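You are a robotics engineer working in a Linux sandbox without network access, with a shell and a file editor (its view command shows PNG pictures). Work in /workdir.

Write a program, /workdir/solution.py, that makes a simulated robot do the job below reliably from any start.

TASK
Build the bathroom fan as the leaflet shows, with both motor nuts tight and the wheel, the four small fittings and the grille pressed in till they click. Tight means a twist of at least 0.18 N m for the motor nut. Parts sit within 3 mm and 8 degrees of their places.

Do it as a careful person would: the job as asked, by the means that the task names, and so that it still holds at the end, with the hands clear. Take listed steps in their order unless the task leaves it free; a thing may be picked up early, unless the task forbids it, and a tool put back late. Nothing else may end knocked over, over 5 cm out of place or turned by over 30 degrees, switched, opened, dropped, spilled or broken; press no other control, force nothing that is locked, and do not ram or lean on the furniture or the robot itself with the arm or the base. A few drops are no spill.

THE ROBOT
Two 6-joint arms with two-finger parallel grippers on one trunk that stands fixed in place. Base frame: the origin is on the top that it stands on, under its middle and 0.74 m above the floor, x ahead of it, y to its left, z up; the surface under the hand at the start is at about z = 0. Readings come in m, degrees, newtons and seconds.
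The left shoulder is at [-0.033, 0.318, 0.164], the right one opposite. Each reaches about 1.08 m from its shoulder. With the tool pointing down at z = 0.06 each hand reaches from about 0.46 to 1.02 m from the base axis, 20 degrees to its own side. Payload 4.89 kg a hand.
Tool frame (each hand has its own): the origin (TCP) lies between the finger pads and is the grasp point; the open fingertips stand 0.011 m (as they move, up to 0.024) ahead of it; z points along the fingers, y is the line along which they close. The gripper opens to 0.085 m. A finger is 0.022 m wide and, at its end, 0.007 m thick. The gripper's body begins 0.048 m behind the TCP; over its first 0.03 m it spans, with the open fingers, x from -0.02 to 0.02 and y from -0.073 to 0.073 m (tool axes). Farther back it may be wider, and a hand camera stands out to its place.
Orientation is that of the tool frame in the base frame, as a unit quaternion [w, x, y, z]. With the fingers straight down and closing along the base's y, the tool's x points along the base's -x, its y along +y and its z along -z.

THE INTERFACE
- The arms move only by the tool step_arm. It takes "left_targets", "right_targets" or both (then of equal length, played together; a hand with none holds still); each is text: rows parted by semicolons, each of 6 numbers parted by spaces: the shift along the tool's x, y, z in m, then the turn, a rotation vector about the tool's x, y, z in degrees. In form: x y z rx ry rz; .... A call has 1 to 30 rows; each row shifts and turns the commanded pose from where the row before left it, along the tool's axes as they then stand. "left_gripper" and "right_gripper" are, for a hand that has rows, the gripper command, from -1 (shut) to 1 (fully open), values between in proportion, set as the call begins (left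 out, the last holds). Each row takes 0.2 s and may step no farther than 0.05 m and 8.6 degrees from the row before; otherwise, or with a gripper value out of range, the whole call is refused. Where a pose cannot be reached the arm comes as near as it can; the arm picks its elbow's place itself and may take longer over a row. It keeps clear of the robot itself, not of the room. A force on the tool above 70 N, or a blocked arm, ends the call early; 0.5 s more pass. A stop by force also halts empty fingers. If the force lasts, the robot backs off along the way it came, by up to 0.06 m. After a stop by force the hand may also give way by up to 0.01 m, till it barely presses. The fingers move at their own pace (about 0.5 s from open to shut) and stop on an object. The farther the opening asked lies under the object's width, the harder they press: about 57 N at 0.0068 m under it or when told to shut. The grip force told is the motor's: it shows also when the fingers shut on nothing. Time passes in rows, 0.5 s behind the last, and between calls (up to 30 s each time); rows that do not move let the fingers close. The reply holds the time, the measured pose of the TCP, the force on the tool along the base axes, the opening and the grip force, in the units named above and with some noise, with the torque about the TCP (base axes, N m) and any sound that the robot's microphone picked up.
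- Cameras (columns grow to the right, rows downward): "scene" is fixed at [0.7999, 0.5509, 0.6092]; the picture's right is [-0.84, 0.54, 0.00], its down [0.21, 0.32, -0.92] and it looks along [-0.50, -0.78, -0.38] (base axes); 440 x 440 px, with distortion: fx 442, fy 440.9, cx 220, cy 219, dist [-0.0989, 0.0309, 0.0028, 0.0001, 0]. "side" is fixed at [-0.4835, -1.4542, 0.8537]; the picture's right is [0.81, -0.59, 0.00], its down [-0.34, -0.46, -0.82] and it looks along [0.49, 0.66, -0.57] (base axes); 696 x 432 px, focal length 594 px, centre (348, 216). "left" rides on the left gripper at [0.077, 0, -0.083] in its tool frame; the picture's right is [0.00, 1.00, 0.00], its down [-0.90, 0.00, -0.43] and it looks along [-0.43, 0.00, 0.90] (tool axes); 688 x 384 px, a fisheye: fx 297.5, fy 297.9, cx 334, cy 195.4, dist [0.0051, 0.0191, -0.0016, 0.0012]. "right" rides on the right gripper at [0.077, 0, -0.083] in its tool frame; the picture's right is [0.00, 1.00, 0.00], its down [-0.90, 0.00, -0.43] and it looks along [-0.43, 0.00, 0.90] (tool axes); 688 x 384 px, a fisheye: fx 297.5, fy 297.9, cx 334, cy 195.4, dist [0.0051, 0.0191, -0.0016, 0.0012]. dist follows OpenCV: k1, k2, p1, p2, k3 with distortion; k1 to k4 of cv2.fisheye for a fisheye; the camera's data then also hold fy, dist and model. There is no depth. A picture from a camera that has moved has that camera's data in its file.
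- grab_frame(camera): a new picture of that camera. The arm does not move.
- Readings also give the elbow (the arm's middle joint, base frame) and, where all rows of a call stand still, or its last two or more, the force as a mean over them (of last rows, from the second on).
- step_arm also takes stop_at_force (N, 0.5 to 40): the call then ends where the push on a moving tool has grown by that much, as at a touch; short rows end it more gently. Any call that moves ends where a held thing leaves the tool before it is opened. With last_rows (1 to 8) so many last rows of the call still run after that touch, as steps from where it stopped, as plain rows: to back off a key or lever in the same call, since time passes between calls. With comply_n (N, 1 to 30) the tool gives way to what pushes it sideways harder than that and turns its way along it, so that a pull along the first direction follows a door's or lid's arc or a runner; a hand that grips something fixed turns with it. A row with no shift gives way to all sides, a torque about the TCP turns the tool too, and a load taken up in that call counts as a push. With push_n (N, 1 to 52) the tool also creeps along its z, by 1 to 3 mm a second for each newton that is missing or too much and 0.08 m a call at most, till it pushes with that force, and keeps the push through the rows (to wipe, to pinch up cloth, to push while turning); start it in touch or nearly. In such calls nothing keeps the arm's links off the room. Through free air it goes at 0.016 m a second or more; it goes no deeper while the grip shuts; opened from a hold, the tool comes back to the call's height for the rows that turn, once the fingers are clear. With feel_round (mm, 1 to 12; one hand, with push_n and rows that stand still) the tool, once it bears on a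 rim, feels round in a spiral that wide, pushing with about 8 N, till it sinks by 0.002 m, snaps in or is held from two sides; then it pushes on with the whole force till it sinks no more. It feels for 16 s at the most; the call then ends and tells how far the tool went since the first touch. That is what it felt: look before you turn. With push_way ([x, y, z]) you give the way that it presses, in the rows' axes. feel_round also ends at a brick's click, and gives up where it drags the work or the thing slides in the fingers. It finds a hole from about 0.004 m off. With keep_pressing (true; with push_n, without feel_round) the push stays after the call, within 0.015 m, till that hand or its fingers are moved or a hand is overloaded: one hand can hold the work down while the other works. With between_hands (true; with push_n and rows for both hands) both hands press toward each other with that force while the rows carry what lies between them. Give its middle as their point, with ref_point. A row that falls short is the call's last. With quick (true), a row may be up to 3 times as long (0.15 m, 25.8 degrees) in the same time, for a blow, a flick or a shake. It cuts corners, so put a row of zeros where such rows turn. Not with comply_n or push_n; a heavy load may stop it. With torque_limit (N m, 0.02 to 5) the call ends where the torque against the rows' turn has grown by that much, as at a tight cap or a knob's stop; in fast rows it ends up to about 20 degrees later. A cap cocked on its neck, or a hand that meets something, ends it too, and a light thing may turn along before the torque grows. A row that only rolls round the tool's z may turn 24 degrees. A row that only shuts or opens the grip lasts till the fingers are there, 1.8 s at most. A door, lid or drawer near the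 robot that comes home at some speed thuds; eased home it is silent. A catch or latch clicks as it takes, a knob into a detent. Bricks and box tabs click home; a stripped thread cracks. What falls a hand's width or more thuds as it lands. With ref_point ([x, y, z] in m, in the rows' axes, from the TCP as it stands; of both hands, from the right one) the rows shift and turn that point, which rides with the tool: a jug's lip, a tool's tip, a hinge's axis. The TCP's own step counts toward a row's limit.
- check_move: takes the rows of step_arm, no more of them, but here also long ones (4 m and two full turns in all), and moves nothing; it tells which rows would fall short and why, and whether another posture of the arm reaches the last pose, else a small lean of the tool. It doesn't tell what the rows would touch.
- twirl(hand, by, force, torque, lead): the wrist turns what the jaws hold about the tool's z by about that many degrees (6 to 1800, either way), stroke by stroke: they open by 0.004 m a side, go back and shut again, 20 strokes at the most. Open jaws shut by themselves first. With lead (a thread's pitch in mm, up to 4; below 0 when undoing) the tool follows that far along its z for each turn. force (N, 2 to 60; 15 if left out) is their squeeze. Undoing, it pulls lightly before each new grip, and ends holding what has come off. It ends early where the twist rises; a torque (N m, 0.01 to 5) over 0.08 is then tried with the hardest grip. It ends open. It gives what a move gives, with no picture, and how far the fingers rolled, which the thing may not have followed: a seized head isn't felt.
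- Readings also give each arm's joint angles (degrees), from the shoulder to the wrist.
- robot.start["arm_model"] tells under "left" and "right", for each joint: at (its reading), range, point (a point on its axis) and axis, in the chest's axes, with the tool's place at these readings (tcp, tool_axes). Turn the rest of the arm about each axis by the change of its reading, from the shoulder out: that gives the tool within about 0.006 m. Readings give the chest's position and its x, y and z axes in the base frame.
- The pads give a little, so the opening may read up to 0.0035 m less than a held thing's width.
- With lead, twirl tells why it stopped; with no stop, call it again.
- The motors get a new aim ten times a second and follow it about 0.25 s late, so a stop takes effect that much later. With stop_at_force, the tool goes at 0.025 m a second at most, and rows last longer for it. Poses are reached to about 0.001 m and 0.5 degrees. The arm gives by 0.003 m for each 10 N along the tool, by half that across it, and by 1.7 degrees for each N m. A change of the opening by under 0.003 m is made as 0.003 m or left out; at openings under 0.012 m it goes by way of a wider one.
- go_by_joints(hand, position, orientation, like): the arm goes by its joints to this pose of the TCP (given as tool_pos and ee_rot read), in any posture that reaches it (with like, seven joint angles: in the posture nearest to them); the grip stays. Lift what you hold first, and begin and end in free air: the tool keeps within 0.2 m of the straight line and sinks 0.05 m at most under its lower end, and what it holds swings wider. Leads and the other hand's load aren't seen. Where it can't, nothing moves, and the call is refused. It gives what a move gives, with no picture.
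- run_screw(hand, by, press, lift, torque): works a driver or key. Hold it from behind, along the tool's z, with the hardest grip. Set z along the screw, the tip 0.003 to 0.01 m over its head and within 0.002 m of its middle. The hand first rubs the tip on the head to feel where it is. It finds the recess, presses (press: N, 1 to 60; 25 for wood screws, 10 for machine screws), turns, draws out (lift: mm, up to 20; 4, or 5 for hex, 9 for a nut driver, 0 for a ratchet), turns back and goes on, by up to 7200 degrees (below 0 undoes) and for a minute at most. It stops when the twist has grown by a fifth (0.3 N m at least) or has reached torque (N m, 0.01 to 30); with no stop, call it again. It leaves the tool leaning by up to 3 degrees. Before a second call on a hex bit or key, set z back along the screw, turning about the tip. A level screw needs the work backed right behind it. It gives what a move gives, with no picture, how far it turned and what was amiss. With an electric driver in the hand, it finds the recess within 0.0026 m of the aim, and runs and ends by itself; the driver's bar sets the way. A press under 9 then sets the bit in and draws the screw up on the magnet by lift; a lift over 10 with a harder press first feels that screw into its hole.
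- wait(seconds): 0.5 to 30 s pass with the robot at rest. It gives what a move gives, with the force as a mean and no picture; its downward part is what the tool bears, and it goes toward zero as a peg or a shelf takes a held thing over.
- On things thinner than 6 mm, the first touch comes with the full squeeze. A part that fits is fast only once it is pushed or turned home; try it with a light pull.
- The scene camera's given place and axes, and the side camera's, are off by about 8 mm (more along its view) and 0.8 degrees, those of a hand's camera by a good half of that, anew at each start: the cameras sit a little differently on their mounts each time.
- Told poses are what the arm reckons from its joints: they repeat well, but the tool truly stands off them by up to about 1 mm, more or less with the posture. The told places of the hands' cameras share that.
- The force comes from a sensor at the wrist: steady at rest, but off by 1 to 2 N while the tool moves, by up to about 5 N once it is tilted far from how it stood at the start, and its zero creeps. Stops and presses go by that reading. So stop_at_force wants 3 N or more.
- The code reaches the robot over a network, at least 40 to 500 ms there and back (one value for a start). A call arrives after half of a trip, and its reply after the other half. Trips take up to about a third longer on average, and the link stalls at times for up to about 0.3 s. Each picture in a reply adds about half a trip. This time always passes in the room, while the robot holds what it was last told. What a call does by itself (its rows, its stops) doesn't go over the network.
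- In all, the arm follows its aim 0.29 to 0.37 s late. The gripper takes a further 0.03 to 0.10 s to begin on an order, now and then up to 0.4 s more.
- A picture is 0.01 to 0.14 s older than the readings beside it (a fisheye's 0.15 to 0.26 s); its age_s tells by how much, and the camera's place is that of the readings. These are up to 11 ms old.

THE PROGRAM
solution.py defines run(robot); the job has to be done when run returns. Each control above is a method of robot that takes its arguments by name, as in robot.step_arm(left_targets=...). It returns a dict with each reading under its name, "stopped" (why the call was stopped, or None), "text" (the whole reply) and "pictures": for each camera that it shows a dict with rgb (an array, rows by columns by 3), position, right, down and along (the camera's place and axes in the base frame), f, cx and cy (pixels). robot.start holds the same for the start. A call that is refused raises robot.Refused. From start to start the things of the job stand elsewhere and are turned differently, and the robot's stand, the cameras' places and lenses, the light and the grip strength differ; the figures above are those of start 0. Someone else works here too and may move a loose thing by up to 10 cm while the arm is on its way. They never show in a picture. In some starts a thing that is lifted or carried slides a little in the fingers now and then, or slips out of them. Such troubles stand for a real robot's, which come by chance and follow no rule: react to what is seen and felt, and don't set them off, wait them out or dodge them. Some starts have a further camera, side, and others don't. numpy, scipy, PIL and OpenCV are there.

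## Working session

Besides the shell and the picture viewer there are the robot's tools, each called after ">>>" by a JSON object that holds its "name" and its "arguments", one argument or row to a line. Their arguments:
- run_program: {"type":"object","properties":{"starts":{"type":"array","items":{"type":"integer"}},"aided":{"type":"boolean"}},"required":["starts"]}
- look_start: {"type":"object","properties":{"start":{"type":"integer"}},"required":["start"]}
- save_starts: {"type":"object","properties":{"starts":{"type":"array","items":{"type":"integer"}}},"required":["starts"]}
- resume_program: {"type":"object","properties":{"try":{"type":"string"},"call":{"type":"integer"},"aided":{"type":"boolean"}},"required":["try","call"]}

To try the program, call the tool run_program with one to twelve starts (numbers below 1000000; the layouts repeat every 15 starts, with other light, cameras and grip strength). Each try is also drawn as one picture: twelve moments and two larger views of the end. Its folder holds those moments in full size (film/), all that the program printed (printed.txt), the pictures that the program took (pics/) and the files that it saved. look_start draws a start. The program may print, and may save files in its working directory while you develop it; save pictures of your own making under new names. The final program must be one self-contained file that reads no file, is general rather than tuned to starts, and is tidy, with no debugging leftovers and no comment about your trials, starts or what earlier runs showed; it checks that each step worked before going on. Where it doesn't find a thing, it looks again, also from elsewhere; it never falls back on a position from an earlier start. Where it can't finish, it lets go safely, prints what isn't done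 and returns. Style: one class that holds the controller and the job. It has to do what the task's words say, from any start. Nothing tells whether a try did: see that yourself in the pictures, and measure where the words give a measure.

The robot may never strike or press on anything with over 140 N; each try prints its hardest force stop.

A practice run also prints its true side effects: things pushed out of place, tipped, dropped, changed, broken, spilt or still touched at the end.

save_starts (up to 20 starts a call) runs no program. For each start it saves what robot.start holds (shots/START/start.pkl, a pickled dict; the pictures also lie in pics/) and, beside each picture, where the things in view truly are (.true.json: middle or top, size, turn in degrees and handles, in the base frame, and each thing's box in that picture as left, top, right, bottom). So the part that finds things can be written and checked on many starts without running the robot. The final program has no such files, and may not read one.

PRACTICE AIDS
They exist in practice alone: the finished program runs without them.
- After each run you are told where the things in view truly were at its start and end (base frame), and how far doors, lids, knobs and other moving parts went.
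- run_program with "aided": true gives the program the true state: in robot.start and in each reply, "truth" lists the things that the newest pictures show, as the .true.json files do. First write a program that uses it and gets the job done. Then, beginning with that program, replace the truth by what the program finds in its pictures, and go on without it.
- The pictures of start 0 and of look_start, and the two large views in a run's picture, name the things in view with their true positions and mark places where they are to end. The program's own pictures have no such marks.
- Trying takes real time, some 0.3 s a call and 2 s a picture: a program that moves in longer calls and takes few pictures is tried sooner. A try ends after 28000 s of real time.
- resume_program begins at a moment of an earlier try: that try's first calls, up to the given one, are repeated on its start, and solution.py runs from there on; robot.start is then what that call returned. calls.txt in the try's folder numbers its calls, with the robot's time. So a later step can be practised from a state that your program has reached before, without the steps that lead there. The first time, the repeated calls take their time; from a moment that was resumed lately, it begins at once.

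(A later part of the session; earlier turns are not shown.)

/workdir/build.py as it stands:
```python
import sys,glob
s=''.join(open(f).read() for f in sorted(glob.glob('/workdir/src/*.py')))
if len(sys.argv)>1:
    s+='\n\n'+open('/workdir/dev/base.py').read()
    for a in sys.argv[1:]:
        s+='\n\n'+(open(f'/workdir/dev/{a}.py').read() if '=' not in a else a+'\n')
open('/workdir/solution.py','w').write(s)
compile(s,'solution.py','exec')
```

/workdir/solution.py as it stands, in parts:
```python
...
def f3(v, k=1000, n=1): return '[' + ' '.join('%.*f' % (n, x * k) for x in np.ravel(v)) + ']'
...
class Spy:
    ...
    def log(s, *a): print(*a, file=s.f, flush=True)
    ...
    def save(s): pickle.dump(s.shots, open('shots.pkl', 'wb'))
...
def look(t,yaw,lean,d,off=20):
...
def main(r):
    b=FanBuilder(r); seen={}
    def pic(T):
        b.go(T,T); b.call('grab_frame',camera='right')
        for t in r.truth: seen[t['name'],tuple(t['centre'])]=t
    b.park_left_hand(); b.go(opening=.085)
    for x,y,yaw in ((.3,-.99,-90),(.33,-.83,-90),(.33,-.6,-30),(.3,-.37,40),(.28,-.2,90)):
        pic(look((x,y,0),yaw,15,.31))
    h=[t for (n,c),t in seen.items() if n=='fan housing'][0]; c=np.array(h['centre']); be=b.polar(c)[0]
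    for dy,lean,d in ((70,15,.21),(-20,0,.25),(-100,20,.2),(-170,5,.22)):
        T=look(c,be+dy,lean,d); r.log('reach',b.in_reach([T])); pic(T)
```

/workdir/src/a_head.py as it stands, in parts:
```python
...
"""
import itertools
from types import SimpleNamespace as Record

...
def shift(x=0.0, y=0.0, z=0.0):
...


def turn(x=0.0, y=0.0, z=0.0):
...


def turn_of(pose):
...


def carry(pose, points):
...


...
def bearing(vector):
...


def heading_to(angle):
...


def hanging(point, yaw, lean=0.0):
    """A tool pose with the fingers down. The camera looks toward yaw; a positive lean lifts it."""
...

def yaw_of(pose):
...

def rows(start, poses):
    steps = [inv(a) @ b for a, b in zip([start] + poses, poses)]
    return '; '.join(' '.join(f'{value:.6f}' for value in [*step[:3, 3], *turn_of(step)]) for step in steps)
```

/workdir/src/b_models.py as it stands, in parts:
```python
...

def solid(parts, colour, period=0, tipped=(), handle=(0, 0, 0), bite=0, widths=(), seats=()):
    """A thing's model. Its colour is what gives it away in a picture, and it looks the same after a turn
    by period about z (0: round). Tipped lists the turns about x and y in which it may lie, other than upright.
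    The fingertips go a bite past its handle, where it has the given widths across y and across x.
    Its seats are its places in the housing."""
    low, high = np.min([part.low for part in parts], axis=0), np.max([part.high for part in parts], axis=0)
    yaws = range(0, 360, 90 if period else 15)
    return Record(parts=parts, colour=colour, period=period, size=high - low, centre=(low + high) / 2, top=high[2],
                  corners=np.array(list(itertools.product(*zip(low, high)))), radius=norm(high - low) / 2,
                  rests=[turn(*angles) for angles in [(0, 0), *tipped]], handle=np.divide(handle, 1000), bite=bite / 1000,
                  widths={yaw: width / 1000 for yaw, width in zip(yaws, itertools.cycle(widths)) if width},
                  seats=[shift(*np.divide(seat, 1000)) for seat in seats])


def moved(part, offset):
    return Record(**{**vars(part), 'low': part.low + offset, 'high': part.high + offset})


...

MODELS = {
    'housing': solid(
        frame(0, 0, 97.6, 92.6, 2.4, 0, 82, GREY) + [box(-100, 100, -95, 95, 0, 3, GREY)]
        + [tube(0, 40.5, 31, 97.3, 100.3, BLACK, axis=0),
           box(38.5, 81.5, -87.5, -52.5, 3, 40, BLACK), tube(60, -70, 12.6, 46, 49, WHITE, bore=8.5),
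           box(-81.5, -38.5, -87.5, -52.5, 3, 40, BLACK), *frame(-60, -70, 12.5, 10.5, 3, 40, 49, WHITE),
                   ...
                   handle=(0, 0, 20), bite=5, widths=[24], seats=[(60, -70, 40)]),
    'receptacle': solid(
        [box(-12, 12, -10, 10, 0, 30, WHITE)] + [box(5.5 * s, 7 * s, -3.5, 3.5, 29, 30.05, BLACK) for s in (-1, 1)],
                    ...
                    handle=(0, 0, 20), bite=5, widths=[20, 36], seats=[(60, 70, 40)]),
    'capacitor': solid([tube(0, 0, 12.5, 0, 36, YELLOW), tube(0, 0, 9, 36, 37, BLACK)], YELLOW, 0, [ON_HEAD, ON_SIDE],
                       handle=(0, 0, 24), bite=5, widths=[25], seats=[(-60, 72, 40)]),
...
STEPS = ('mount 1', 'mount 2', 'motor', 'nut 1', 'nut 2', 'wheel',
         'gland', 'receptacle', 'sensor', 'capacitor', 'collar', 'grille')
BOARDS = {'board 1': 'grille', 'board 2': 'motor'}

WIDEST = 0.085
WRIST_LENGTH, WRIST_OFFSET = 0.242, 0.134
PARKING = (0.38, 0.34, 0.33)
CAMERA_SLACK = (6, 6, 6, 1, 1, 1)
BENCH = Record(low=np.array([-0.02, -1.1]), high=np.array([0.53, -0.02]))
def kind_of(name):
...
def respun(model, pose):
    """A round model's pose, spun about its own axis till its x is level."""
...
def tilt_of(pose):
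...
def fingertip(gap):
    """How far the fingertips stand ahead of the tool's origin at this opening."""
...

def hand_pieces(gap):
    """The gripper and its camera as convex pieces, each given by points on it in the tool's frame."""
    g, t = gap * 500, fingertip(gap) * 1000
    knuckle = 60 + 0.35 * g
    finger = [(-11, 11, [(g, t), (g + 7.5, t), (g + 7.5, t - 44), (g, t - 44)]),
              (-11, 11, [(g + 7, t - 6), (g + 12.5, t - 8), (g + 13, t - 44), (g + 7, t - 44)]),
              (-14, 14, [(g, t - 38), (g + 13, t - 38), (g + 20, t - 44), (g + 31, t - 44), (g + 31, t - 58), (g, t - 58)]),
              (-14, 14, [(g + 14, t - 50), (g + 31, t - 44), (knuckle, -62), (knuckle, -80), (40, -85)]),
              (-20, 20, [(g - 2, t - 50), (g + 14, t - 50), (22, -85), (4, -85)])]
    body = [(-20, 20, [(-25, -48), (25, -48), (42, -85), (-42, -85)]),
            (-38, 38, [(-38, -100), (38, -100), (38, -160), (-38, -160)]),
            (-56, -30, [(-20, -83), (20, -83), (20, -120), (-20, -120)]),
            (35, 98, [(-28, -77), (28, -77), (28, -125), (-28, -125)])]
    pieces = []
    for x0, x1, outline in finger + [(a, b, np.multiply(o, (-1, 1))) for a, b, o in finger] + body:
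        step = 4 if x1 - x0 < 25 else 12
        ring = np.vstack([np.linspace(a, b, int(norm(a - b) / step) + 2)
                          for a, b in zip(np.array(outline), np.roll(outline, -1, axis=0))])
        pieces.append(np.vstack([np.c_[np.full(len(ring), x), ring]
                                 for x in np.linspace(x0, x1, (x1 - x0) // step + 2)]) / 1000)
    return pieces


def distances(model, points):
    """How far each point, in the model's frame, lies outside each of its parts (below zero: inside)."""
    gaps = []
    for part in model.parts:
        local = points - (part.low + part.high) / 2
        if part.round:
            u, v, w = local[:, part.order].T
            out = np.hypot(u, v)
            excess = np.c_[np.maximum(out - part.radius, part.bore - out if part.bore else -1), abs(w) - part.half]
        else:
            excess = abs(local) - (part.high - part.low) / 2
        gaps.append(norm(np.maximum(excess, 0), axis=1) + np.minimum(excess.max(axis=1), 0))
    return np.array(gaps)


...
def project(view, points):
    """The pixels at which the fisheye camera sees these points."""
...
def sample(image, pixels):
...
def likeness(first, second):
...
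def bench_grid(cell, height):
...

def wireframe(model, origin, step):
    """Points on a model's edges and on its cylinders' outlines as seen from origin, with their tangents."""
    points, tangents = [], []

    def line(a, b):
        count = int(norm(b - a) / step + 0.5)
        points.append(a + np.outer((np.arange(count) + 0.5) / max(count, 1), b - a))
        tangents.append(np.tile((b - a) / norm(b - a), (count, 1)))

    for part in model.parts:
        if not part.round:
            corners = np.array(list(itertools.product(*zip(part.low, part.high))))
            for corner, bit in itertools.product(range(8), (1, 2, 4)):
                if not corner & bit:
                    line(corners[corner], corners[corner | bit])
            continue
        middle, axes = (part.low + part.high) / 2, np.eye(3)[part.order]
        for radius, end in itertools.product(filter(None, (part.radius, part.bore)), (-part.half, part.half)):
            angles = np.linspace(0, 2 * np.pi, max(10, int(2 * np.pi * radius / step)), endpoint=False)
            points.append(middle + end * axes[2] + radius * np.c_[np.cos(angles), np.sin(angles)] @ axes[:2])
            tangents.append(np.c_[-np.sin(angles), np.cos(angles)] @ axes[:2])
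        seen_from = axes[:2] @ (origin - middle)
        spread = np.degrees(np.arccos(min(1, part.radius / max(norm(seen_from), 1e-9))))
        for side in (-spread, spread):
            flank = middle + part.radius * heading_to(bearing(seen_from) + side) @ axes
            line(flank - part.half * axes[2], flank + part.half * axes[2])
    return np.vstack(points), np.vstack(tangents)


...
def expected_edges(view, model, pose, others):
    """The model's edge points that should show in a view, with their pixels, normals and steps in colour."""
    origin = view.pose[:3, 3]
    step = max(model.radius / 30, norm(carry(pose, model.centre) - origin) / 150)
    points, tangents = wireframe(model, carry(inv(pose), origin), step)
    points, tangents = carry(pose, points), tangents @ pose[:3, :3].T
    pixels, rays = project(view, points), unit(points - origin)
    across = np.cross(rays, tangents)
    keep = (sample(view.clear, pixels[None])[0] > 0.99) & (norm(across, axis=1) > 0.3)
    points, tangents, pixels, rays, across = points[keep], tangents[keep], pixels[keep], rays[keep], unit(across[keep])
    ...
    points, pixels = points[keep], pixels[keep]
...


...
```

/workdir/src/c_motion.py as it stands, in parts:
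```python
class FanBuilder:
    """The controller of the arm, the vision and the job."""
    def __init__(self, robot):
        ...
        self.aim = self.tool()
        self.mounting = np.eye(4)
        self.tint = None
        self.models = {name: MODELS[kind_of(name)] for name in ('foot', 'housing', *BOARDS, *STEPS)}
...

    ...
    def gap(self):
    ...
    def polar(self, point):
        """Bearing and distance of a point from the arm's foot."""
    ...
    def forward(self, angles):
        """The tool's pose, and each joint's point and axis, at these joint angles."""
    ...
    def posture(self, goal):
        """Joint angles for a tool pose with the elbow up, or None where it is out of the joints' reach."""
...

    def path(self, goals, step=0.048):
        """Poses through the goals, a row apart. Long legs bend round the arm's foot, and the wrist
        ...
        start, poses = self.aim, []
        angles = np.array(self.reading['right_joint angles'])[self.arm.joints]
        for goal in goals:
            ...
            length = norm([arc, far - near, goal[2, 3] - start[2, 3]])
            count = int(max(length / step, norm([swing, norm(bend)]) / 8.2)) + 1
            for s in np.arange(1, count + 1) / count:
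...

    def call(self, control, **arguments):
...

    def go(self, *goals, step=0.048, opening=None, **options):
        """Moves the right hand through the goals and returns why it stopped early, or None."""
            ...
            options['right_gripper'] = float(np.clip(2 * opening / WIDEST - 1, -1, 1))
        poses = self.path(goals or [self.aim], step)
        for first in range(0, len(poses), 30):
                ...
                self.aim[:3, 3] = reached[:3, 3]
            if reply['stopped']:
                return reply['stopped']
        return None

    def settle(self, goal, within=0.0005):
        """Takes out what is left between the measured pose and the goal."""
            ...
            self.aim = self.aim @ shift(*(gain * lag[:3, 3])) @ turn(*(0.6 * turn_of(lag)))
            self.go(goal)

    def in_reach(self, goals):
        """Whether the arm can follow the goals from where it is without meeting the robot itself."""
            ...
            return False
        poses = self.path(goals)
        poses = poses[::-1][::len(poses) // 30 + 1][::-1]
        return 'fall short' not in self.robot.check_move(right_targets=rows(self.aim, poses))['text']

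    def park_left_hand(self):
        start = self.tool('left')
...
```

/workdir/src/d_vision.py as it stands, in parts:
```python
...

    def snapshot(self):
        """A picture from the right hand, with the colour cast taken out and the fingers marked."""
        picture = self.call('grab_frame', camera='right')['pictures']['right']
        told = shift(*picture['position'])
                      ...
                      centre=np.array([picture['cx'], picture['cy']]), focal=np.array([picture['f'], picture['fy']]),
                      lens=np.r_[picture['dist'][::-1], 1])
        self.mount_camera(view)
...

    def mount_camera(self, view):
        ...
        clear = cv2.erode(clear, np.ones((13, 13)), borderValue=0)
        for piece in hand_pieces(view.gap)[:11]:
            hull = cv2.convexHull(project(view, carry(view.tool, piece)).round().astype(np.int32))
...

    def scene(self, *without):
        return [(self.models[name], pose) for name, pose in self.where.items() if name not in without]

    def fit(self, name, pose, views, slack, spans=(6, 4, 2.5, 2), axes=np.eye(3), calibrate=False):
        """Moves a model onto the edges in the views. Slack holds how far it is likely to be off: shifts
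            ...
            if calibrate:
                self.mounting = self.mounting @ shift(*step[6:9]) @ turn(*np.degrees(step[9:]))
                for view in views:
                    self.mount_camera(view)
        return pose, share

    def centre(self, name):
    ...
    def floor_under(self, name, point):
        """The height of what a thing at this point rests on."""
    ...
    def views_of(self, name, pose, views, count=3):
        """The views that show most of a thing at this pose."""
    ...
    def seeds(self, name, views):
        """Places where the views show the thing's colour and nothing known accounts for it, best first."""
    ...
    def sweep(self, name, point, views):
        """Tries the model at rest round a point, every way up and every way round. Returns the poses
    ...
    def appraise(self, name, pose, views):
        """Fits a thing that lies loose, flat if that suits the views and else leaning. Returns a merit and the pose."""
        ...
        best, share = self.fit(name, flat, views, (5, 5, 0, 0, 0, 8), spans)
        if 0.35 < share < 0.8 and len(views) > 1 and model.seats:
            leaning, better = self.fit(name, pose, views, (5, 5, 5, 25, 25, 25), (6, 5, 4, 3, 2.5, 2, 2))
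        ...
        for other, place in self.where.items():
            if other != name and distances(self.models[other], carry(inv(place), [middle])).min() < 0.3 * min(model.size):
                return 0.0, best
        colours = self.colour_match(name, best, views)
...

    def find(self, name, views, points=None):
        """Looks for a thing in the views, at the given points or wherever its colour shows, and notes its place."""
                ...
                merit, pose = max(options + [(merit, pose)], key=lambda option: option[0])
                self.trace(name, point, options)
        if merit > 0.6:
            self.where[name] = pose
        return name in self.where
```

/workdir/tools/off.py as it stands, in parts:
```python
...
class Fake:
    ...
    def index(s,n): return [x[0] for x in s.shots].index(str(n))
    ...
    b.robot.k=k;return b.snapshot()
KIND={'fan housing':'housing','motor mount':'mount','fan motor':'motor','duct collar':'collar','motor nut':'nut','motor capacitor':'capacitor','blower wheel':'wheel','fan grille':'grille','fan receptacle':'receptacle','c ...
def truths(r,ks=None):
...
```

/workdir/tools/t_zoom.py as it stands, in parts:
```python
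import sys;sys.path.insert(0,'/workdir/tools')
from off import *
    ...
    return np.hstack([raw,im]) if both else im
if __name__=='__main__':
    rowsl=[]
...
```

```bash
cd /workdir && python3 - <<'EOF'
s=open('src/a_head.py').read()
s=s.replace("import itertools\n","import functools\nimport itertools\n")
s=s.replace('''def rows(start''','''def raised(pose, height):
    return shift(z=height) @ pose


def apart(first, second):
    """The distance and the angle between two poses."""
    return norm(first[:3, 3] - second[:3, 3]), norm(turn_of(inv(first) @ second))


def rows(start''')
open('src/a_head.py','w').write(s)

s=open('src/b_models.py').read()
a=s.index("def solid("); b=s.index("def moved(")
s=s[:a]+'''def solid(parts, colour, period=0, tipped=()):
    """A thing's model. Its colour is what gives it away in a picture, and it looks the same after a turn
    by period about z (0: round). Tipped lists the turns about x and y in which it may lie, other than upright."""
    low, high = np.min([part.low for part in parts], axis=0), np.max([part.high for part in parts], axis=0)
    return Record(parts=parts, colour=colour, period=period, size=high - low, centre=(low + high) / 2,
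                  corners=np.array(list(itertools.product(*zip(low, high)))), radius=norm(high - low) / 2,
                  rests=[turn(*angles) for angles in [(0, 0), *tipped]])


def step(seat, entry, handle, bite, widths, top, spread, clicks=False):
    """How a part goes in. Its foot ends at the seat, in the housing's frame, and first meets the housing at
    the height of entry. The fingertips go a bite past its handle, where it has the given widths across its y
    and its x. They press on it at the height of top, a spread apart."""
    return Record(seat=shift(*np.divide(seat, 1000)), travel=(entry - seat[2]) / 1000, handle=np.divide(handle, 1000),
                  bite=bite / 1000, widths=np.divide(widths, 1000), top=top / 1000, spread=spread / 1000, clicks=clicks)


'''+s[b:]
import re
s=re.sub(r",\s*handle=\(.*?seats=\[\(.*?\)\]\),\n","),\n",s,flags=re.S)
a=s.index("STEPS = "); b=s.index("BOARDS = ")
s=s[:a]+'''STEPS = {
    'mount 1': step((-62, 0, 20), 45, (0, 0, 8), 5, [22], 12, 10),
    'mount 2': step((62, 0, 20), 45, (0, 0, 8), 5, [22], 12, 10),
    'motor': step((0, 0, 8), 21, (0, 0, 26), 10, [52, 0], 38, 22),
    'nut 1': step((-62, 0, 34.5), 45, (0, 0, 11.5), 4, [25.8], 15, 10),
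    'nut 2': step((62, 0, 34.5), 45, (0, 0, 11.5), 4, [25.8], 15, 10),
    'wheel': step((0, 0, 54), 72, (0, 0, 20), 8, [18], 26, 8, clicks=True),
    'gland': step((60, -70, 40), 49, (0, 0, 20), 5, [24], 28, 10, clicks=True),
    'receptacle': step((-60, -70, 40), 49, (0, 0, 20), 5, [20, 24], 30, 8, clicks=True),
    'sensor': step((60, 70, 40), 49, (0, 0, 20), 5, [20, 36], 30, 14, clicks=True),
    'capacitor': step((-60, 72, 40), 49, (0, 0, 24), 5, [25], 37, 8, clicks=True),
    'collar': step((122.3, 0, 3), 60, (6.75, 0, 82), 6, [8, 0], 90, 0),
    'grille': step((0, 0, 75), 82, (0, 0, 24), 7, [40], 32, 26, clicks=True),
}
'''+s[b:]
s=s.replace('''CAMERA_SLACK = ''','''SAFE_HEIGHT, HOVER = 0.105, 0.05
SURVEY = ((0.30, -0.99, -90), (0.33, -0.83, -90), (0.33, -0.60, -30), (0.30, -0.37, 40), (0.28, -0.20, 90))
CAMERA_SLACK = ''')
s=s.replace('''        step = 4 if x1 - x0 < 25 else 12
        ring = np.vstack([np.linspace(a, b, int(norm(a - b) / step) + 2)''','''        spacing = 3 if min(z for _, z in outline) > -100 else 8
        ring = np.vstack([np.linspace(a, b, int(norm(a - b) / spacing) + 2)''').replace("(x1 - x0) // step + 2","(x1 - x0) // spacing + 2")
s=s.replace("def hand_pieces(gap):","@functools.cache\ndef hand_pieces(gap):")
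s=s.replace('''def distances(model''','''def hand_points(gap):
    return np.vstack(hand_pieces(round(gap, 3)))


def workable(tool):
    """Whether the tool hangs steeply enough, with its camera well off the bench."""
    return tool[2, 2] < -0.46 and tool[2, 0] > -0.65 and abs(tool[2, 1]) < 0.55


def distances(model''')
s=s.replace("def wireframe(model, origin, step)","def wireframe(model, origin, spacing)").replace("int(norm(b - a) / step + 0.5)","int(norm(b - a) / spacing + 0.5)").replace("radius / step))","radius / spacing))")
s=s.replace("    step = max(model.radius / 30","    spacing = max(model.radius / 30").replace("origin), step)","origin), spacing)")
open('src/b_models.py','w').write(s)
print(s[s.index("MODELS = {"):s.index("STEPS = {")][-1700:])

s=open('src/c_motion.py').read()
s=s.replace('''    def path(self, goals, step=0.048):''','''    def path(self, goals, stride=1):''').replace("count = int(max(length / step, norm([swing, norm(bend)]) / 8.2)) + 1","count = int(max(length / 0.048, norm([swing, norm(bend)]) / 8.2) / stride) + 1")
s=s.replace("def go(self, *goals, step=0.048, opening=None, **options):","def go(self, *goals, opening=None, **options):").replace("self.path(goals or [self.aim], step)","self.path(goals or [self.aim])")
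s=s.replace('''            if reply['stopped']:
                return reply['stopped']
        return None
''','''            if self.held and self.gap() < self.held.width - (0.005 if self.held.firm else 0.0015):
                self.held = None
                raise RuntimeError('it has left the fingers')
            if reply['stopped']:
                return reply['stopped']
        return None

    def move(self, *goals, **options):
        """A move through free air."""
        if self.go(*goals, **options) or apart(self.tool(), goals[-1])[0] > 0.008:
            raise RuntimeError('the hand did not get through')

    def push(self, force, rows_long=4, **options):
        """Presses straight down from where the hand is."""
        self.go(*[self.aim] * rows_long, push_n=force, push_way=(-self.aim[2, :3]).round(4).tolist(), **options)
        self.aim[:3, 3] = self.tool()[:3, 3]
''')
s=s.replace("            self.go(goal)\n","            self.go(goal)\n")
a=s.index("        poses = self.path(goals)\n        poses = poses[::-1]"); b=s.index("    def park_left_hand")
s=s[:a]+'''        return 'fall short' not in self.robot.check_move(right_targets=rows(self.aim, self.path(goals, 4)[:30]))['text']

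    def lift_needed(self, tool, load=None):
        """How far the hand must rise from this pose to pass over everything on the bench."""
        load = load or self.held
        points = hand_points(0.03)[::5]
        if load:
            points = np.vstack([points, carry(inv(load.grip), self.models[load.name].corners)])
        return SAFE_HEIGHT - carry(tool, points)[:, 2].min()

    def way_up(self, tool, way=(0, 0, 1), load=None):
        """The pose, along this way from the tool's, from which the hand can travel."""
        return shift(*np.multiply(way, max(0, self.lift_needed(tool, load)) / way[2])) @ tool

    def travel(self, goal, way=(0, 0, 1), **options):
        """Rises, crosses over the bench and comes down along the way to the goal."""
        distance, angle = apart(shift(z=goal[2, 3] - self.aim[2, 3]) @ self.aim, goal)
        if distance < 0.008 and angle < 12:
            self.move(goal, **options)
        else:
            self.move(self.way_up(self.aim, self.way))
            self.move(self.way_up(goal, way), goal, **options)
        self.way = way

'''+s[b:]
s=s.replace("        self.mounting = np.eye(4)\n","        self.way = (0, 0, 1)\n        self.mounting = np.eye(4)\n")
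open('src/c_motion.py','w').write(s)

s=open('src/d_vision.py').read()
s=s.replace("hand_pieces(view.gap)[:11]:","hand_pieces(round(view.gap, 3))[:11] + [view.load] * (view.load is not None):")
s=s.replace('''def snapshot(self):
        """A picture from the right hand, with the colour cast taken out and the fingers marked."""
''','''def snapshot(self):
        """A picture from the right hand, with the colour cast taken out and the fingers and their load marked."""
''').replace("lens=np.r_[picture['dist'][::-1], 1])","lens=np.r_[picture['dist'][::-1], 1], load=None)\n        if self.held:\n            model = self.models[self.held.name]\n            view.load = carry(inv(self.held.grip), model.corners + 0.003 * np.sign(model.corners - model.centre))")
s=s.replace("len(views) > 1 and model.seats:","len(views) > 1 and name in STEPS:")
s=s.replace('''            if other != name and distances(self.models[other], carry(inv(place), [middle])).min() < 0.3 * min(model.size):
                return 0.0, best''','''            rival = other != name and (name in BOARDS) == (other in BOARDS)
            if rival and distances(self.models[other], carry(inv(place), [middle])).min() < 0.3 * min(model.size):
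                return 0.0, best''')
s=s.replace("                self.trace(name, point, options)\n","")
s=s.replace('''        if merit > 0.6:
            self.where[name] = pose
        return name in self.where
''','''        if merit > 0.6:
            self.where[name] = pose
        return merit

    def viewpoint(self, point, yaw, lean, distance):
        """A tool pose, high enough to travel, from which the camera looks at a point."""
        tool = hanging(point, yaw, lean) @ shift(0.34 * distance - 0.077, 0, 0.083 - 0.94 * distance)
        return self.way_up(tool)

    def look_at(self, point, yaw, distance, lean=15):
        """Takes a picture of a point, looking as nearly toward yaw as the arm allows."""
        choices = itertools.product(range(-180, 180, 30), (lean, 35, 50))
        for aside, slant in sorted(choices, key=lambda choice: abs(choice[0]) + 2 * choice[1]):
            tool = self.viewpoint(point, yaw + aside, slant, distance)
            if self.strain(tool) < np.inf and self.in_reach([self.way_up(self.aim, self.way), tool]):
                self.travel(tool, **({} if self.held else {'opening': WIDEST}))
                return self.snapshot()
        raise RuntimeError('no view of that place is within reach')

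    def look_round(self):
        return [self.look_at((x, y, 0), yaw, 0.31) for x, y, yaw in SURVEY]

    def look_into_housing(self):
        middle = self.centre('housing')
        return [self.look_at(middle, self.polar(middle)[0] + aside, distance, lean)
                for aside, distance, lean in ((70, 0.21, 15), (-20, 0.25, 0), (-100, 0.2, 20), (-170, 0.22, 5))]

    def calibrate(self, views):
        """Finds the housing and, with it, how the camera truly sits on the hand."""
        for point in self.seeds('housing', views)[:3]:
            options = []
            for guess in self.sweep('housing', point, views):
                self.remount(np.eye(4), views)
                nearest = self.views_of('housing', guess, views, 1)
                pose, share = self.fit('housing', guess, nearest, (10, 10, 0, 0, 0, 5), (10, 7, 4, 3, 2), calibrate=True)
                options.append((share, pose, self.mounting))
            share, pose, mounting = max(options, key=lambda option: option[0])
            if share > 0.6:
                self.where['housing'] = pose
                self.remount(mounting, views)
                close = self.look_into_housing()
                pose, share = self.fit('housing', pose, close, (10, 10, 0, 0, 0, 5), (14, 10, 7, 4, 3, 2, 2), calibrate=True)
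                if share > 0.6:
                    self.where['housing'] = pose
                    self.remount(self.mounting, views)
                    return close
        raise RuntimeError('the housing is not to be seen')

    def survey(self):
        """Finds everything on the bench."""
        self.views = self.look_round()
        self.views += self.calibrate(self.views)
        for board, thing in BOARDS.items():
            if self.find(thing, self.views) > 0.45:
                self.find(board, self.views, [self.centre(thing)] if thing in self.where else [])
        for name in sorted(STEPS, key=lambda name: -self.models[name].radius):
            if name in self.where:
                self.where[name] = self.appraise(name, self.where[name], self.views)[1]
            else:
                self.find(name, self.views)

    def check_housing(self, view):
        """Follows the housing, should it have shifted."""
        pose, share = self.fit('housing', self.where['housing'], [view], (3, 3, 0, 0, 0, 2))
        self.trace('housing', share, pose)
        if share < 0.55:
            old = self.where['housing']
            views = self.look_into_housing()
            if self.find('housing', views) < 0.6:
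                self.where['housing'] = old
            raise RuntimeError('the housing has moved')
        self.where['housing'] = pose

    def check_load(self, view):
        """Measures how the held thing sits in the fingers."""
        name, view = self.held.name, Record(**{**vars(view), 'load': None})
        self.mount_camera(view)
        pose = view.tool @ inv(self.held.grip)
        pose, share = self.fit(name, pose, [view], (3, 0.01, 3, 0, 0, 0), (10, 6, 4, 3, 2), axes=view.tool[:3, :3])
        self.trace('load', share, pose)
        self.held.grip = inv(pose) @ view.tool

    def look_for(self, name, last):
        """Searches for a thing that is not where it was: round its last place, in the housing, then everywhere."""
        def closer_looks(points):
            for point in points:
                yaw = self.polar(point)[0]
                yield [self.look_at(point * (1, 1, 0), yaw + aside, 0.24) for aside in (30, -50)]

        views = []
        for fresh in itertools.chain(closer_looks(last), (look() for look in (self.look_into_housing, self.look_round))):
            views += fresh
            if self.find(name, views) > 0.6:
                return
        for fresh in closer_looks(self.seeds(name, views)[:4]):
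            if self.find(name, fresh) > 0.6:
                return
        raise RuntimeError('it is not to be seen')
''')
s=s.replace('''                self.mounting = self.mounting @ shift(*step[6:9]) @ turn(*np.degrees(step[9:]))
                for view in views:
                    self.mount_camera(view)
''','''                self.remount(self.mounting @ shift(*step[6:9]) @ turn(*np.degrees(step[9:])), views)
''').replace('''    def scene(self''','''    def remount(self, mounting, views):
        self.mounting = mounting
        for view in views:
            self.mount_camera(view)

    def scene(self''')
open('src/d_vision.py','w').write(s)
EOF
cat > src/e_plan.py <<'EOF'

    # ---- planning

    def gaps(self, points, within, *without):
        """The least distances from the points to the table, to the bench's surroundings and to each near part."""
        x, y, z = points.T
        gaps = [z.min(), np.minimum(0.9 * (0.52 + 0.5 * z - x), np.maximum(0.03 - y, z - 0.16)).min()]
        for model, pose in self.scene(*without):
            local = carry(inv(pose), points[z < carry(pose, model.corners)[:, 2].max() + within])
            local = local[(abs(local - model.centre) < model.size / 2 + within).all(axis=1)]
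            if len(local):
                gaps += list(distances(model, local).min(axis=1))
        return np.array(gaps)

    def crowding(self, tool, opening, *without, way=(0, 0, 1)):
        """What it costs that the hand comes near things on its way down to this pose."""
        cost, points = 0.0, carry(tool, hand_points(opening))
        for back in (0, 0.012, 0.03, 0.06):
            gaps = 1000 * self.gaps(points + np.multiply(way, back), 0.005, *without)
            if gaps.min() < 0.7:
                return np.inf
            cost = max(cost, (np.maximum(5 - gaps, 0) ** 2).sum() / 4)
        return cost

    def strain(self, tool):
        """What the arm's posture costs at this pose."""
        angles = self.posture(tool)
        if angles is None:
            return np.inf
        wrist = np.vstack([self.forward(angles)[1][3:5], carry(tool, [0, 0, -WRIST_LENGTH])])
        return (angles[5] / 70) ** 2 if self.gaps(wrist, 0.07).min() > 0.062 else np.inf

    def effort(self, tool):
        """What it costs to lean the hand like this and to turn it there."""
        return (180 - tilt_of(tool)) ** 2 / 200 + 30 * abs(tool[2, 1]) + apart(self.aim, tool)[1] / 60

    def holds(self, name, direct):
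        """The ways to take a thing from where it lies, best first: to carry it to its seat, or else to set it
        down nearer to upright."""
        model, job, pose, holds = self.models[name], STEPS[name], self.where[name], []
        leans = range(-180, 180, 5) if not direct else [0] if kind_of(name) == 'nut' else range(-15, 20, 5)
        for (yaw, width), lean in itertools.product(zip(range(0, 360, 90 if model.period else 15), itertools.cycle(job.widths)), leans):
            grip = hanging(job.handle, yaw, lean) @ shift(z=job.bite - fingertip(width))
            stand = turn(y=-90 * np.sign(lean)) @ turn(z=-yaw) if tilt_of(pose) > 135 else turn()
            if not (width and workable(pose @ grip) and workable(stand @ grip)):
                continue
            cost = self.effort(pose @ grip) + (180 - tilt_of(stand @ grip)) ** 2 / (10 if direct else 200)
            for rest in (pose, stand):
                tips = carry(rest @ grip, [(x, 0, fingertip(width)) for x in (-0.011, 0.011)])
                lack = carry(rest, model.corners)[:, 2].min() + 0.002 - tips[:, 2].min()
                grip = shift(*(max(lack, 0) * rest[2, :3])) @ grip
            holds.append((cost, Record(name=name, grip=grip, width=width, stand=stand, direct=direct,
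                                       firm=kind_of(name) != 'mount')))
        return [hold for _, hold in sorted(holds, key=lambda item: item[0])], sorted(cost for cost, _ in holds)

    def pickings(self, name, direct):
        """Yields the holds that the hand can get into, best first, each with its opening and its way up."""
        options = []
        for hold, cost in zip(*self.holds(name, direct)):
            if options and cost > min(option[0] for option in options) + 25:
                break
            tool = self.where[name] @ hold.grip
            near_foot = self.polar(tool[:3, 3])[1] < 0.2
            hold.way = -tool[:3, 2] if near_foot else np.array([0, 0, 1])
            price, hold.opening = min((self.crowding(tool, hold.width + room, way=hold.way) + extra, hold.width + room)
                                      for room, extra in ((0.012, 0), (0.006, 1)))
            if price < np.inf:
                price += self.strain(tool)
            if price < np.inf:
                options.append((cost + price, hold))
        return [hold for _, hold in sorted(options, key=lambda option: option[0])]

    def seat_poses(self, name):
        seat = self.where['housing'] @ STEPS[name].seat
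        return [(0, seat @ turn(z=spin)) for spin in range(0, 360, self.models[name].period or 15)]

    def spare_poses(self, hold, near):
        """Poses, with their costs, in which a held thing could be set down on a bare patch of the bench."""
        model, spots = self.models[hold.name], []
        footprint = np.array([heading_to(angle) * reach for angle in range(0, 360, 30)
                              for reach in np.linspace(0, model.radius + 0.012, 4)])
        for point in bench_grid(0.02, 0.008).reshape(-1, 3):
            if 0.28 < self.polar(point)[1] < 0.62 and (point[:2] > BENCH.low + 0.06).all():
                floor = self.floor_under(hold.name, point)
                room = self.gaps(point * (1, 1, 0) + footprint + (0, 0, floor + 0.005), 0.02, hold.name)
                if floor < 0.007 and room.min() > 0.0045 and self.bare(point + footprint, floor):
                    spots.append((10 * norm(point - near) + 100 * np.maximum(0.02 - room[room > 0.0055], 0).sum(), point, floor))
        chosen = []
        for cost, point, floor in sorted(spots, key=lambda spot: spot[0]):
            if len(chosen) < 6 and all(norm(point - other) > 0.045 for _, other, _ in chosen):
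                chosen.append((cost, point, floor))
        poses = []
        for (cost, point, floor), yaw in itertools.product(chosen, range(0, 360, 30)):
            pose = shift(*point) @ turn(z=yaw) @ hold.stand @ shift(*-model.centre)
            poses.append((cost, raised(pose, floor - carry(pose, model.corners)[:, 2].min())))
        return poses

    def bare(self, points, floor):
        """Whether a patch is part of a board or showed as bare wood in the survey."""
        if floor > 0:
            return True
        for view in self.views:
            pixels = project(view, points)[None]
            if (sample(view.clear, pixels) > 0.99).all() and np.mean(likeness(sample(view.shades, pixels), 0) > 0.4) > 0.9:
                return True
        return False

    def placing(self, hold, poses, before=()):
        """The best of the poses that the hand can bring a held thing to, after passing the poses before; or None."""
        options = []
        for cost, pose in poses:
            tool = pose @ hold.grip
            cost += self.crowding(tool, hold.width + 0.008, hold.name) + self.effort(tool) / 2
            if cost < np.inf:
                options.append((cost + self.strain(tool), pose))
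        for cost, pose in sorted(options, key=lambda option: option[0])[:6]:
            tool = pose @ hold.grip
            if cost < np.inf and self.in_reach([*before, self.way_up(tool, load=hold), tool]):
                return pose
        return None

    def plan(self, name):
        """A hold on a thing from which it can go to its seat, or failing that to a better place to take it from."""
        start = self.way_up(self.aim, self.way)
        for direct in (True, False):
            for hold in self.pickings(name, direct)[:25]:
                tool = self.where[name] @ hold.grip
                route = [start, self.way_up(tool, hold.way), tool, self.way_up(tool, hold.way, hold)]
                if self.in_reach(route):
                    poses = self.seat_poses(name) if direct else self.spare_poses(hold, tool[:3, 3])
                    if self.placing(hold, poses, route) is not None:
                        hold.tool, hold.hover = tool, shift(*(HOVER * hold.way)) @ tool
                        return hold
        raise RuntimeError('there is no room to take it')
EOF
cat > src/f_job.py <<'EOF'

    # ---- the job

    def take(self, name):
        """Looks at a thing from close by and picks it up."""
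        views, hold = [], self.plan(name)
        for _ in range(4):
            self.travel(hold.hover, hold.way, opening=hold.opening)
            self.settle(hold.hover)
            views.append(self.snapshot())
            place = self.centre(name)
            merit = self.find(name, views, [place])
            self.trace(name, merit, self.where.get(name))
            if merit < 0.72 and len(views) == 1:
                views.append(self.look_at(place, yaw_of(self.aim) + 70, 0.2))
                merit = self.find(name, views, [place])
                self.trace(name, merit, self.where.get(name))
            if name not in self.where:
                raise RuntimeError('it is no longer there')
            hold = self.plan(name)
            distance, angle = apart(self.aim, hold.hover)
            if distance < 0.008 and angle < 12:
                break
        else:
            raise RuntimeError('it does not keep still')
        self.move(hold.hover, opening=hold.opening)
        self.go(hold.tool, stop_at_force=7)
        if apart(self.tool(), hold.tool)[0] > 0.0025:
            raise RuntimeError('the fingers met something on their way down')
        self.settle(hold.tool, 0.001)
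        self.go(opening=hold.width - (0.008 if hold.firm else 0.002))
        del self.where[name]
        if abs(self.gap() - hold.width) > 0.004 or self.reading['right_grasp_force'] < 5:
            self.go(opening=hold.opening)
            raise RuntimeError('the fingers did not close on it')
        self.held = hold
        self.move(self.way_up(self.aim, self.way))
        self.check_load(self.snapshot())

    def let_go(self):
        hold, self.held = self.held, None
        self.where[hold.name] = self.tool() @ inv(hold.grip)
        self.go(opening=hold.width + 0.008)

    def set_down(self):
        """Stands the held thing on a bare patch."""
        hold = self.held
        pose = self.placing(hold, self.spare_poses(hold, self.aim[:3, 3]), [self.way_up(self.aim, self.way)])
        if pose is None:
            raise RuntimeError('there is no room to set it down')
        tool = pose @ hold.grip
        self.travel(raised(tool, 0.02))
        self.settle(raised(tool, 0.02), 0.002)
        self.go(raised(tool, -0.004), stop_at_force=3.5)
        self.let_go()
        self.where[hold.name] = respun(self.models[hold.name], pose)
        self.move(self.way_up(self.aim))

    def insert(self, name):
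        """Carries the held part to its seat and lowers it in."""
        job, hold = STEPS[name], self.held
        pose = self.placing(hold, self.seat_poses(name), [self.way_up(self.aim, self.way)])
        if pose is None:
            hold.direct = False
            raise RuntimeError('this grip does not suit its seat')
        seat = inv(self.where['housing']) @ pose
        aside = shift(x=0.005 * (name == 'collar'))

        def tool_at(height, offset=aside):
            return self.where['housing'] @ offset @ raised(seat, height) @ hold.grip

        def left():
            return (self.tool() @ inv(hold.grip))[2, 3] - job.seat[2, 3]

        self.travel(self.way_up(tool_at(0)))
        for height in (None, job.travel + 0.006):
            if height and self.go(tool_at(height), stop_at_force=7):
                raise RuntimeError('it met something above its seat')
            view = self.snapshot()
            self.check_load(view)
            if name != 'grille':
                self.check_housing(view)
        self.settle(tool_at(job.travel + 0.006))
        self.heard = ''
        goal = tool_at(-0.003)
        if name == 'collar':
            if not self.go(tool_at(job.travel + 0.006, shift(x=-0.005)), stop_at_force=3):
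                raise RuntimeError('it did not meet the wall')
            self.aim[:3, 3] = self.tool()[:3, 3]
            self.go(shift(*0.001 * self.where['housing'][:3, 0]) @ self.aim)
            goal = raised(self.aim, goal[2, 3] - self.aim[2, 3])
        self.go(goal, stop_at_force=5)
        if left() > job.travel - 0.003:
            self.push(20 if hold.firm else 9, 3, feel_round=4)
            if left() > job.travel - 0.0025:
                raise RuntimeError('it does not find its way in')
        self.trace('left', left(), None)

    def press(self, name):
        """Sets the fingertips on a part and presses it home."""
        job = STEPS[name]
        seat = self.where['housing'] @ job.seat
        tool = self.aim.copy()
        tips = carry(tool, [(x, 0, fingertip(job.spread)) for x in (-0.011, 0.011)])
        tip = tips.mean(axis=0) if 180 - tilt_of(tool) < 3 else tips[tips[:, 2].argmin()]
        tool = shift(*(carry(seat, (*job.handle[:2], job.top)) - tip)) @ tool
        above = raised(tool, max(0, self.where[name][2, 3] - seat[2, 3]) + 0.008)
        self.move(raised(self.aim, above[2, 3] - self.aim[2, 3]), above)
        self.go(opening=job.spread)
        if not self.go(raised(tool, -0.005), stop_at_force=5):
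            raise RuntimeError('it is not on its seat')
        self.trace('touch', self.tool()[2, 3] - tool[2, 3], None)
        for force in (25, 40, 52) if job.clicks else (15,):
            if force < 30 or 'snap' not in self.heard:
                self.push(force, 5)
        height = self.tool()[2, 3] - tool[2, 3]
        self.trace('pressed', height, None)
        self.move(self.way_up(self.aim))
        if abs(height) > 0.0025 or (job.clicks and 'snap' not in self.heard):
            raise RuntimeError('it has not gone home')

    def tighten(self, name):
        """Runs a nut down its stud till the twist rises."""
        job, hold, self.held = STEPS[name], self.held, None
        for _ in range(6):
            reply = self.call('twirl', hand='right', by=1800, lead=1.0, torque=0.25)
            self.aim = self.tool()
            if 'twist' in (reply['stopped'] or ''):
                break
            stud = carry(self.where['housing'] @ job.seat, (0, 0, 0.0075 + fingertip(hold.width)))
            self.settle(hanging((*stud[:2], max(stud[2], self.aim[2, 3])), yaw_of(self.aim)))
        else:
            raise RuntimeError('it does not come tight')
        self.where[name] = self.where['housing'] @ job.seat
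        self.settle(hanging(self.aim[:3, 3], yaw_of(self.aim)))

    def install(self, name):
        """Does one step of the leaflet, trying again after a mishap."""
        last = []
        for _ in range(10):
            try:
                if not self.held:
                    if name not in self.where:
                        self.look_for(name, last)
                    last = [self.centre(name)]
                    self.take(name)
                if not self.held.direct:
                    self.set_down()
                    continue
                self.insert(name)
                if kind_of(name) == 'nut':
                    self.tighten(name)
                else:
                    self.let_go()
                self.press(name)
                self.join(name)
                return True
            except RuntimeError as trouble:
                print(f'{name}: {trouble}')
                self.trace(name + ' TROUBLE ' + str(trouble), 0, None)
                if not self.held and self.where.pop(name, None) is None:
                    last = [self.tool()[:3, 3]]
                self.go(self.way_up(self.aim, self.way))
        return False

    def join(self, name):
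        """From now on the part belongs to the housing's model."""
        view = self.snapshot()
        job, housing = STEPS[name], self.models['housing']
        pose, share = self.fit(name, self.where['housing'] @ job.seat, [view], (2, 2, 0, 0, 0, 2))
        self.trace(name + ' seated', share, pose)
        del self.where[name]
        parts = [moved(part, job.seat[:3, 3]) for part in self.models[name].parts]
        self.models['housing'] = solid(housing.parts + parts, housing.colour, housing.period)
        self.fitted.append(name)

    def build(self):
        self.park_left_hand()
        self.survey()
        for name in STEPS:
            if not self.install(name):
                break
        print('fitted:', self.fitted)
EOF
cat > dev/j.py <<'EOF'
KIND={'fan housing':'housing','motor mount':'mount','fan motor':'motor','duct collar':'collar','motor nut':'nut','motor capacitor':'capacitor','blower wheel':'wheel','fan grille':'grille','fan receptacle':'receptacle','cable gland':'gland','humidity sensor':'sensor','fan parts board':'board','fan grille board':'board'}
def main(r):
    class B(FanBuilder):
        def trace(b,what,value,pose):
            name=b.held.name if what=='load' else what.replace(' seated','');extra=''
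            if pose is not None and name in b.models:
                m=MODELS[kind_of(name)];c=carry(pose,m.centre);extra=f3(c)+' tilt %.0f yaw %.1f'%(tilt_of(pose),bearing(pose[:3,0]))
                if what=='load': extra+=' slid '+f3(carry(inv(b.tool()),c)-carry(inv(b.held.grip),m.centre))
                T=[t for t in r.truth or [] if KIND.get(t['name'])==kind_of(name)]
                if T: t=min(T,key=lambda t:norm(c-t['centre']));extra+=' | err '+f3(c-t['centre'])+' tilt %s yaw %s'%(t.get('tilt'),t['yaw'])
            r.log('   >>',what,'%.4g'%value,extra)
        def snapshot(b):
            v=FanBuilder.snapshot(b);r.shots[-1][2]['state']=dict(mounting=b.mounting,tint=b.tint,where=dict(b.where),fitted=list(b.fitted),held=b.held and dict(vars(b.held)));return v
        def survey(b):
            FanBuilder.survey(b)
            for n in b.models:
                if n in b.where: b.trace(n,0,b.where[n])
                else: r.log('   >> MISSING',n);print('missing',n)
        def install(b,name):
            r.log('=====',name,'cpu %.0f'%time.process_time());r.save()
            return FanBuilder.install(b,name) and name!=globals().get('UNTIL')
    B(r).build()
EOF
python3 build.py j && python3 -m pyflakes solution.py 2>&1 | head
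```

```text
ox(-28, 28, -18, 18, 0, 38, SLATE), box(-75, 75, -14, 14, 24, 26, STEEL),
         box(-16, 16, -26, 26, 4, 34, COPPER), tube(0, 0, 9, 38, 45, STEEL), tube(0, 0, 3, 45, 64, STEEL),
         tube(-62, 0, 4, 25, 26.1, SLATE), tube(62, 0, 4, 25, 26.1, SLATE)], GREY, 180, [ON_SIDE]),
    'nut': solid([tube(0, 0, 12.9, 0, 15, BRASS), tube(0, 0, 3, -0.05, 15.05, BLACK)], BRASS, 0, [ON_SIDE]),
    'wheel': solid(
        [tube(0, 0, 50, 0, 2.5, WHITE), tube(0, 0, 49, 2.5, 20, STEEL, bore=42), tube(0, 0, 50, 20, 22.5, WHITE, bore=46),
         tube(0, 0, 9, 2.5, 26, WHITE), tube(0, 0, 3, 25, 26.05, SLATE)], WHITE),
    'gland': solid([tube(0, 0, 12, 9, 28, ORANGE, bore=5.5), tube(0, 0, 8, 0, 9, ORANGE)], ORANGE, 0, [ON_HEAD, ON_SIDE]),
    'receptacle': solid(
        [box(-12, 12, -10, 10, 0, 30, WHITE)] + [box(5.5 * s, 7 * s, -3.5, 3.5, 29, 30.05, BLACK) for s in (-1, 1)],
        WHITE, 180, [ON_HEAD, ON_SIDE, ON_FRONT]),
    'sensor': solid([box(-18, 18, -10, 10, 0, 30, BLUE), tube(0, 0, 5, 30, 32, WHITE)], BLUE, 180, [ON_HEAD, ON_SIDE, ON_FRONT]),
    'capacitor': solid([tube(0, 0, 12.5, 0, 36, YELLOW), tube(0, 0, 9, 36, 37, BLACK)], YELLOW, 0, [ON_HEAD, ON_SIDE]),
    'collar': solid(
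        [box(-21, -17, -42, 42, 0, 76, SLATE), tube(0, 38, 34, -17, 21, SLATE, axis=0),
         box(-6, 19.5, -4, 4, 70, 90, SLATE), tube(0, 38, 30.6, -21.1, -20, STEEL, axis=0)], SLATE, 360,
        [ON_FRONT, ON_BACK]),
    'grille': solid(
        [box(-111, 111, -106, 106, 7, 14, WHITE), box(-97, 97, -92, 92, 0, 7, WHITE), tube(0, 0, 20, 14, 32, WHITE),
         tube(0, 0, 12, 32, 33, STEEL)] + [box(-90, 90, 73.3 * s, 76.7 * s, 13, 14.05, SLATE) for s in (-1, 1)],
        WHITE, 180),
}
python3.13: No module named pyflakes
```

```bash
cd /workdir
cat > tools/t_plan.py <<'EOF'
import sys;sys.path.insert(0,'/workdir/tools')
from off import *
import json
class R:
    def check_move(s,**k): return {'text':''}
def layout(s):
    T=[]
    for f in glob.glob(f'/workdir/shots/{s}/pics/*.true.json'):
        d=json.load(open(f));d=d['things'] if isinstance(d,dict) else d
        for t in d:
            if t['name'] in KIND and not any(o['name']==t['name'] and norm(np.subtract(o['centre'],t['centre']))<.008 for o in T): T.append({**t,'kind':KIND[t['name']]})
    return T
def setup_plan(s):
    r=R();r.start=pickle.load(open(f'/workdir/shots/{s}/start.pkl','rb'));b=FanBuilder(r);b.bare=lambda *a:True
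    for t in layout(s):
        n=next(n for n in b.models if kind_of(n)==t['kind'] and n not in b.where);m=b.models[n]
        b.where[n]=respun(m,shift(*t['centre'])@turn(z=t['yaw'])@turn(x=t.get('tilt',0))@shift(*-m.centre))
    if 'board 2' not in b.where: b.where['board 2']=shift(.35,-.3)@turn(z=-90)
    return b
def desc(b,T): return '(r%.0f z%.0f y%.0f l%.0f)'%(b.polar(T[:3,3])[1]*1e3,T[2,3]*1e3,yaw_of(T),np.degrees(np.arcsin(T[2,0])))
if __name__=='__main__':
  for s in map(int,sys.argv[1].split(',')):
    b=setup_plan(s);print('== layout',s,[n for n in b.models if n not in b.where])
    for name in STEPS:
        t0=time.time();out=[]
        if name not in b.where: continue
        try:
          for i in range(4):
            h=b.plan(name);out.append(desc(b,h.tool)+'c%.1f'%b.crowding(h.tool,h.opening,way=h.way));del b.where[name];b.held=h;b.aim=b.way_up(h.tool,h.way);b.reading['right_joint angles']=np.insert(b.posture(b.aim),2,0)
            P=b.placing(h,b.seat_poses(name) if h.direct else b.spare_poses(h,b.aim[:3,3]));T=P@h.grip
            out.append('->'+('' if h.direct else f3(P[:3,3],n=0))+desc(b,T)+'c%.1f'%b.crowding(T,h.width+.008));b.held=None;b.aim=b.way_up(T);b.where[name]=respun(b.models[name],P);b.reading['right_joint angles']=np.insert(b.posture(b.aim),2,0)
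            if h.direct: break
        except RuntimeError as e: out.append('FAIL '+str(e))
        job,housing=STEPS[name],b.models['housing'];b.where.pop(name)
        b.models['housing']=solid(housing.parts+[moved(p,job.seat[:3,3]) for p in b.models[name].parts],housing.colour,360)
        print('%-10s %4.1fs'%(name,time.time()-t0),' '.join(out))
EOF
export OMP_NUM_THREADS=1 OPENBLAS_NUM_THREADS=1; (python3 tools/t_plan.py 1 > /tmp/a.txt 2>&1 & python3 tools/t_plan.py 4 > /tmp/b.txt 2>&1; wait); cat /tmp/a.txt /tmp/b.txt
```

```text
== layout 1 []
mount 1    17.0s (r134 z29 y23 l25)c1.2 ->[140 -140 0](r297 z29 y30 l25)c1.6 (r291 z27 y30 l-0)c0.3 ->(r313 z47 y-67 l-0)c0.0
mount 2     2.2s (r348 z27 y80 l-0)c0.3 ->(r393 z47 y-67 l-0)c0.0
motor       0.3s (r515 z43 y-88 l-0)c0.0 ->(r350 z45 y-82 l-0)c0.0
nut 1       7.5s (r191 z31 y0 l15)c1.5 ->[140 -140 0](r294 z31 y15 l15)c0.0 (r291 z32 y30 l-0)c0.0 ->(r313 z66 y-52 l-0)c0.0
nut 2      11.1s (r178 z38 y-45 l10)c0.0 ->[200 -680 0](r298 z31 y-105 l10)c0.0 (r295 z32 y-105 l-0)c0.0 ->(r393 z66 y-82 l-0)c0.0
wheel       2.3s (r552 z42 y-73 l-0)c0.0 ->(r350 z90 y-67 l-0)c0.0
gland       2.0s (r529 z39 y-74 l-0)c0.0 ->(r348 z79 y-7 l-0)c0.1
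receptacle  4.0s (r430 z34 y-52 l-30)c1.2 ->[140 -800 0](r406 z30 y-60 l60)c0.0 (r388 z39 y-60 l-0)c0.0 ->(r257 z79 y8 l-0)c0.0
sensor      0.5s (r589 z44 y2 l-0)c0.0 ->(r442 z78 y8 l-0)c1.1
capacitor   0.2s FAIL there is no room to take it
collar      0.2s (r666 z106 y-88 l-0)c0.0 ->(r445 z103 y-82 l-0)c0.0
grille      0.3s (r345 z46 y0 l-0)c0.0 ->(r350 z115 y8 l-0)c0.0
== layout 4 []
mount 1     3.5s (r207 z34 y-3 l10)c1.1 ->(r358 z48 y-12 l10)c0.0
mount 2     2.5s (r348 z27 y80 l-0)c0.3 ->(r239 z47 y-27 l-0)c0.0
motor       0.4s (r509 z43 y-90 l-0)c0.0 ->(r296 z45 y-12 l-0)c0.0
nut 1      10.7s (r140 z31 y-26 l20)c0.0 ->[120 -140 0](r288 z30 y-0 l20)c0.0 (r286 z32 y15 l-0)c0.0 ->(r355 z66 y-27 l-0)c0.0
nut 2      10.1s (r178 z38 y-30 l10)c0.0 ->[460 -600 0](r442 z31 y-30 l10)c0.0 (r439 z32 y-30 l-0)c0.0 ->(r239 z66 y-42 l-0)c0.0
wheel       2.5s (r542 z42 y-49 l-0)c0.0 ->(r296 z90 y-57 l-0)c0.0
gland       2.1s (r450 z39 y-68 l-0)c0.0 ->(r219 z79 y-87 l-0)c0.1
receptacle  3.4s (r444 z32 y-147 l50)c1.4 ->[140 -880 0](r451 z35 y-90 l-40)c0.0 (r467 z39 y-90 l-0)c0.0 ->(r338 z79 y-102 l-0)c0.0
sensor      0.3s (r579 z44 y-180 l-0)c0.0 ->(r279 z78 y-102 l-0)c1.1
capacitor   5.5s (r622 z35 y-223 l-35)c1.0 ->[140 -1000 0](r591 z35 y-150 l55)c0.0 (r585 z43 y-120 l-0)c0.0 ->(r381 z83 y-102 l-0)c0.0
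collar      0.2s (r682 z106 y-67 l-0)c0.0 ->(r181 z103 y-192 l-0)c0.0
grille      0.3s (r345 z46 y0 l-0)c0.0 ->(r296 z115 y-102 l-0)c0.0
```

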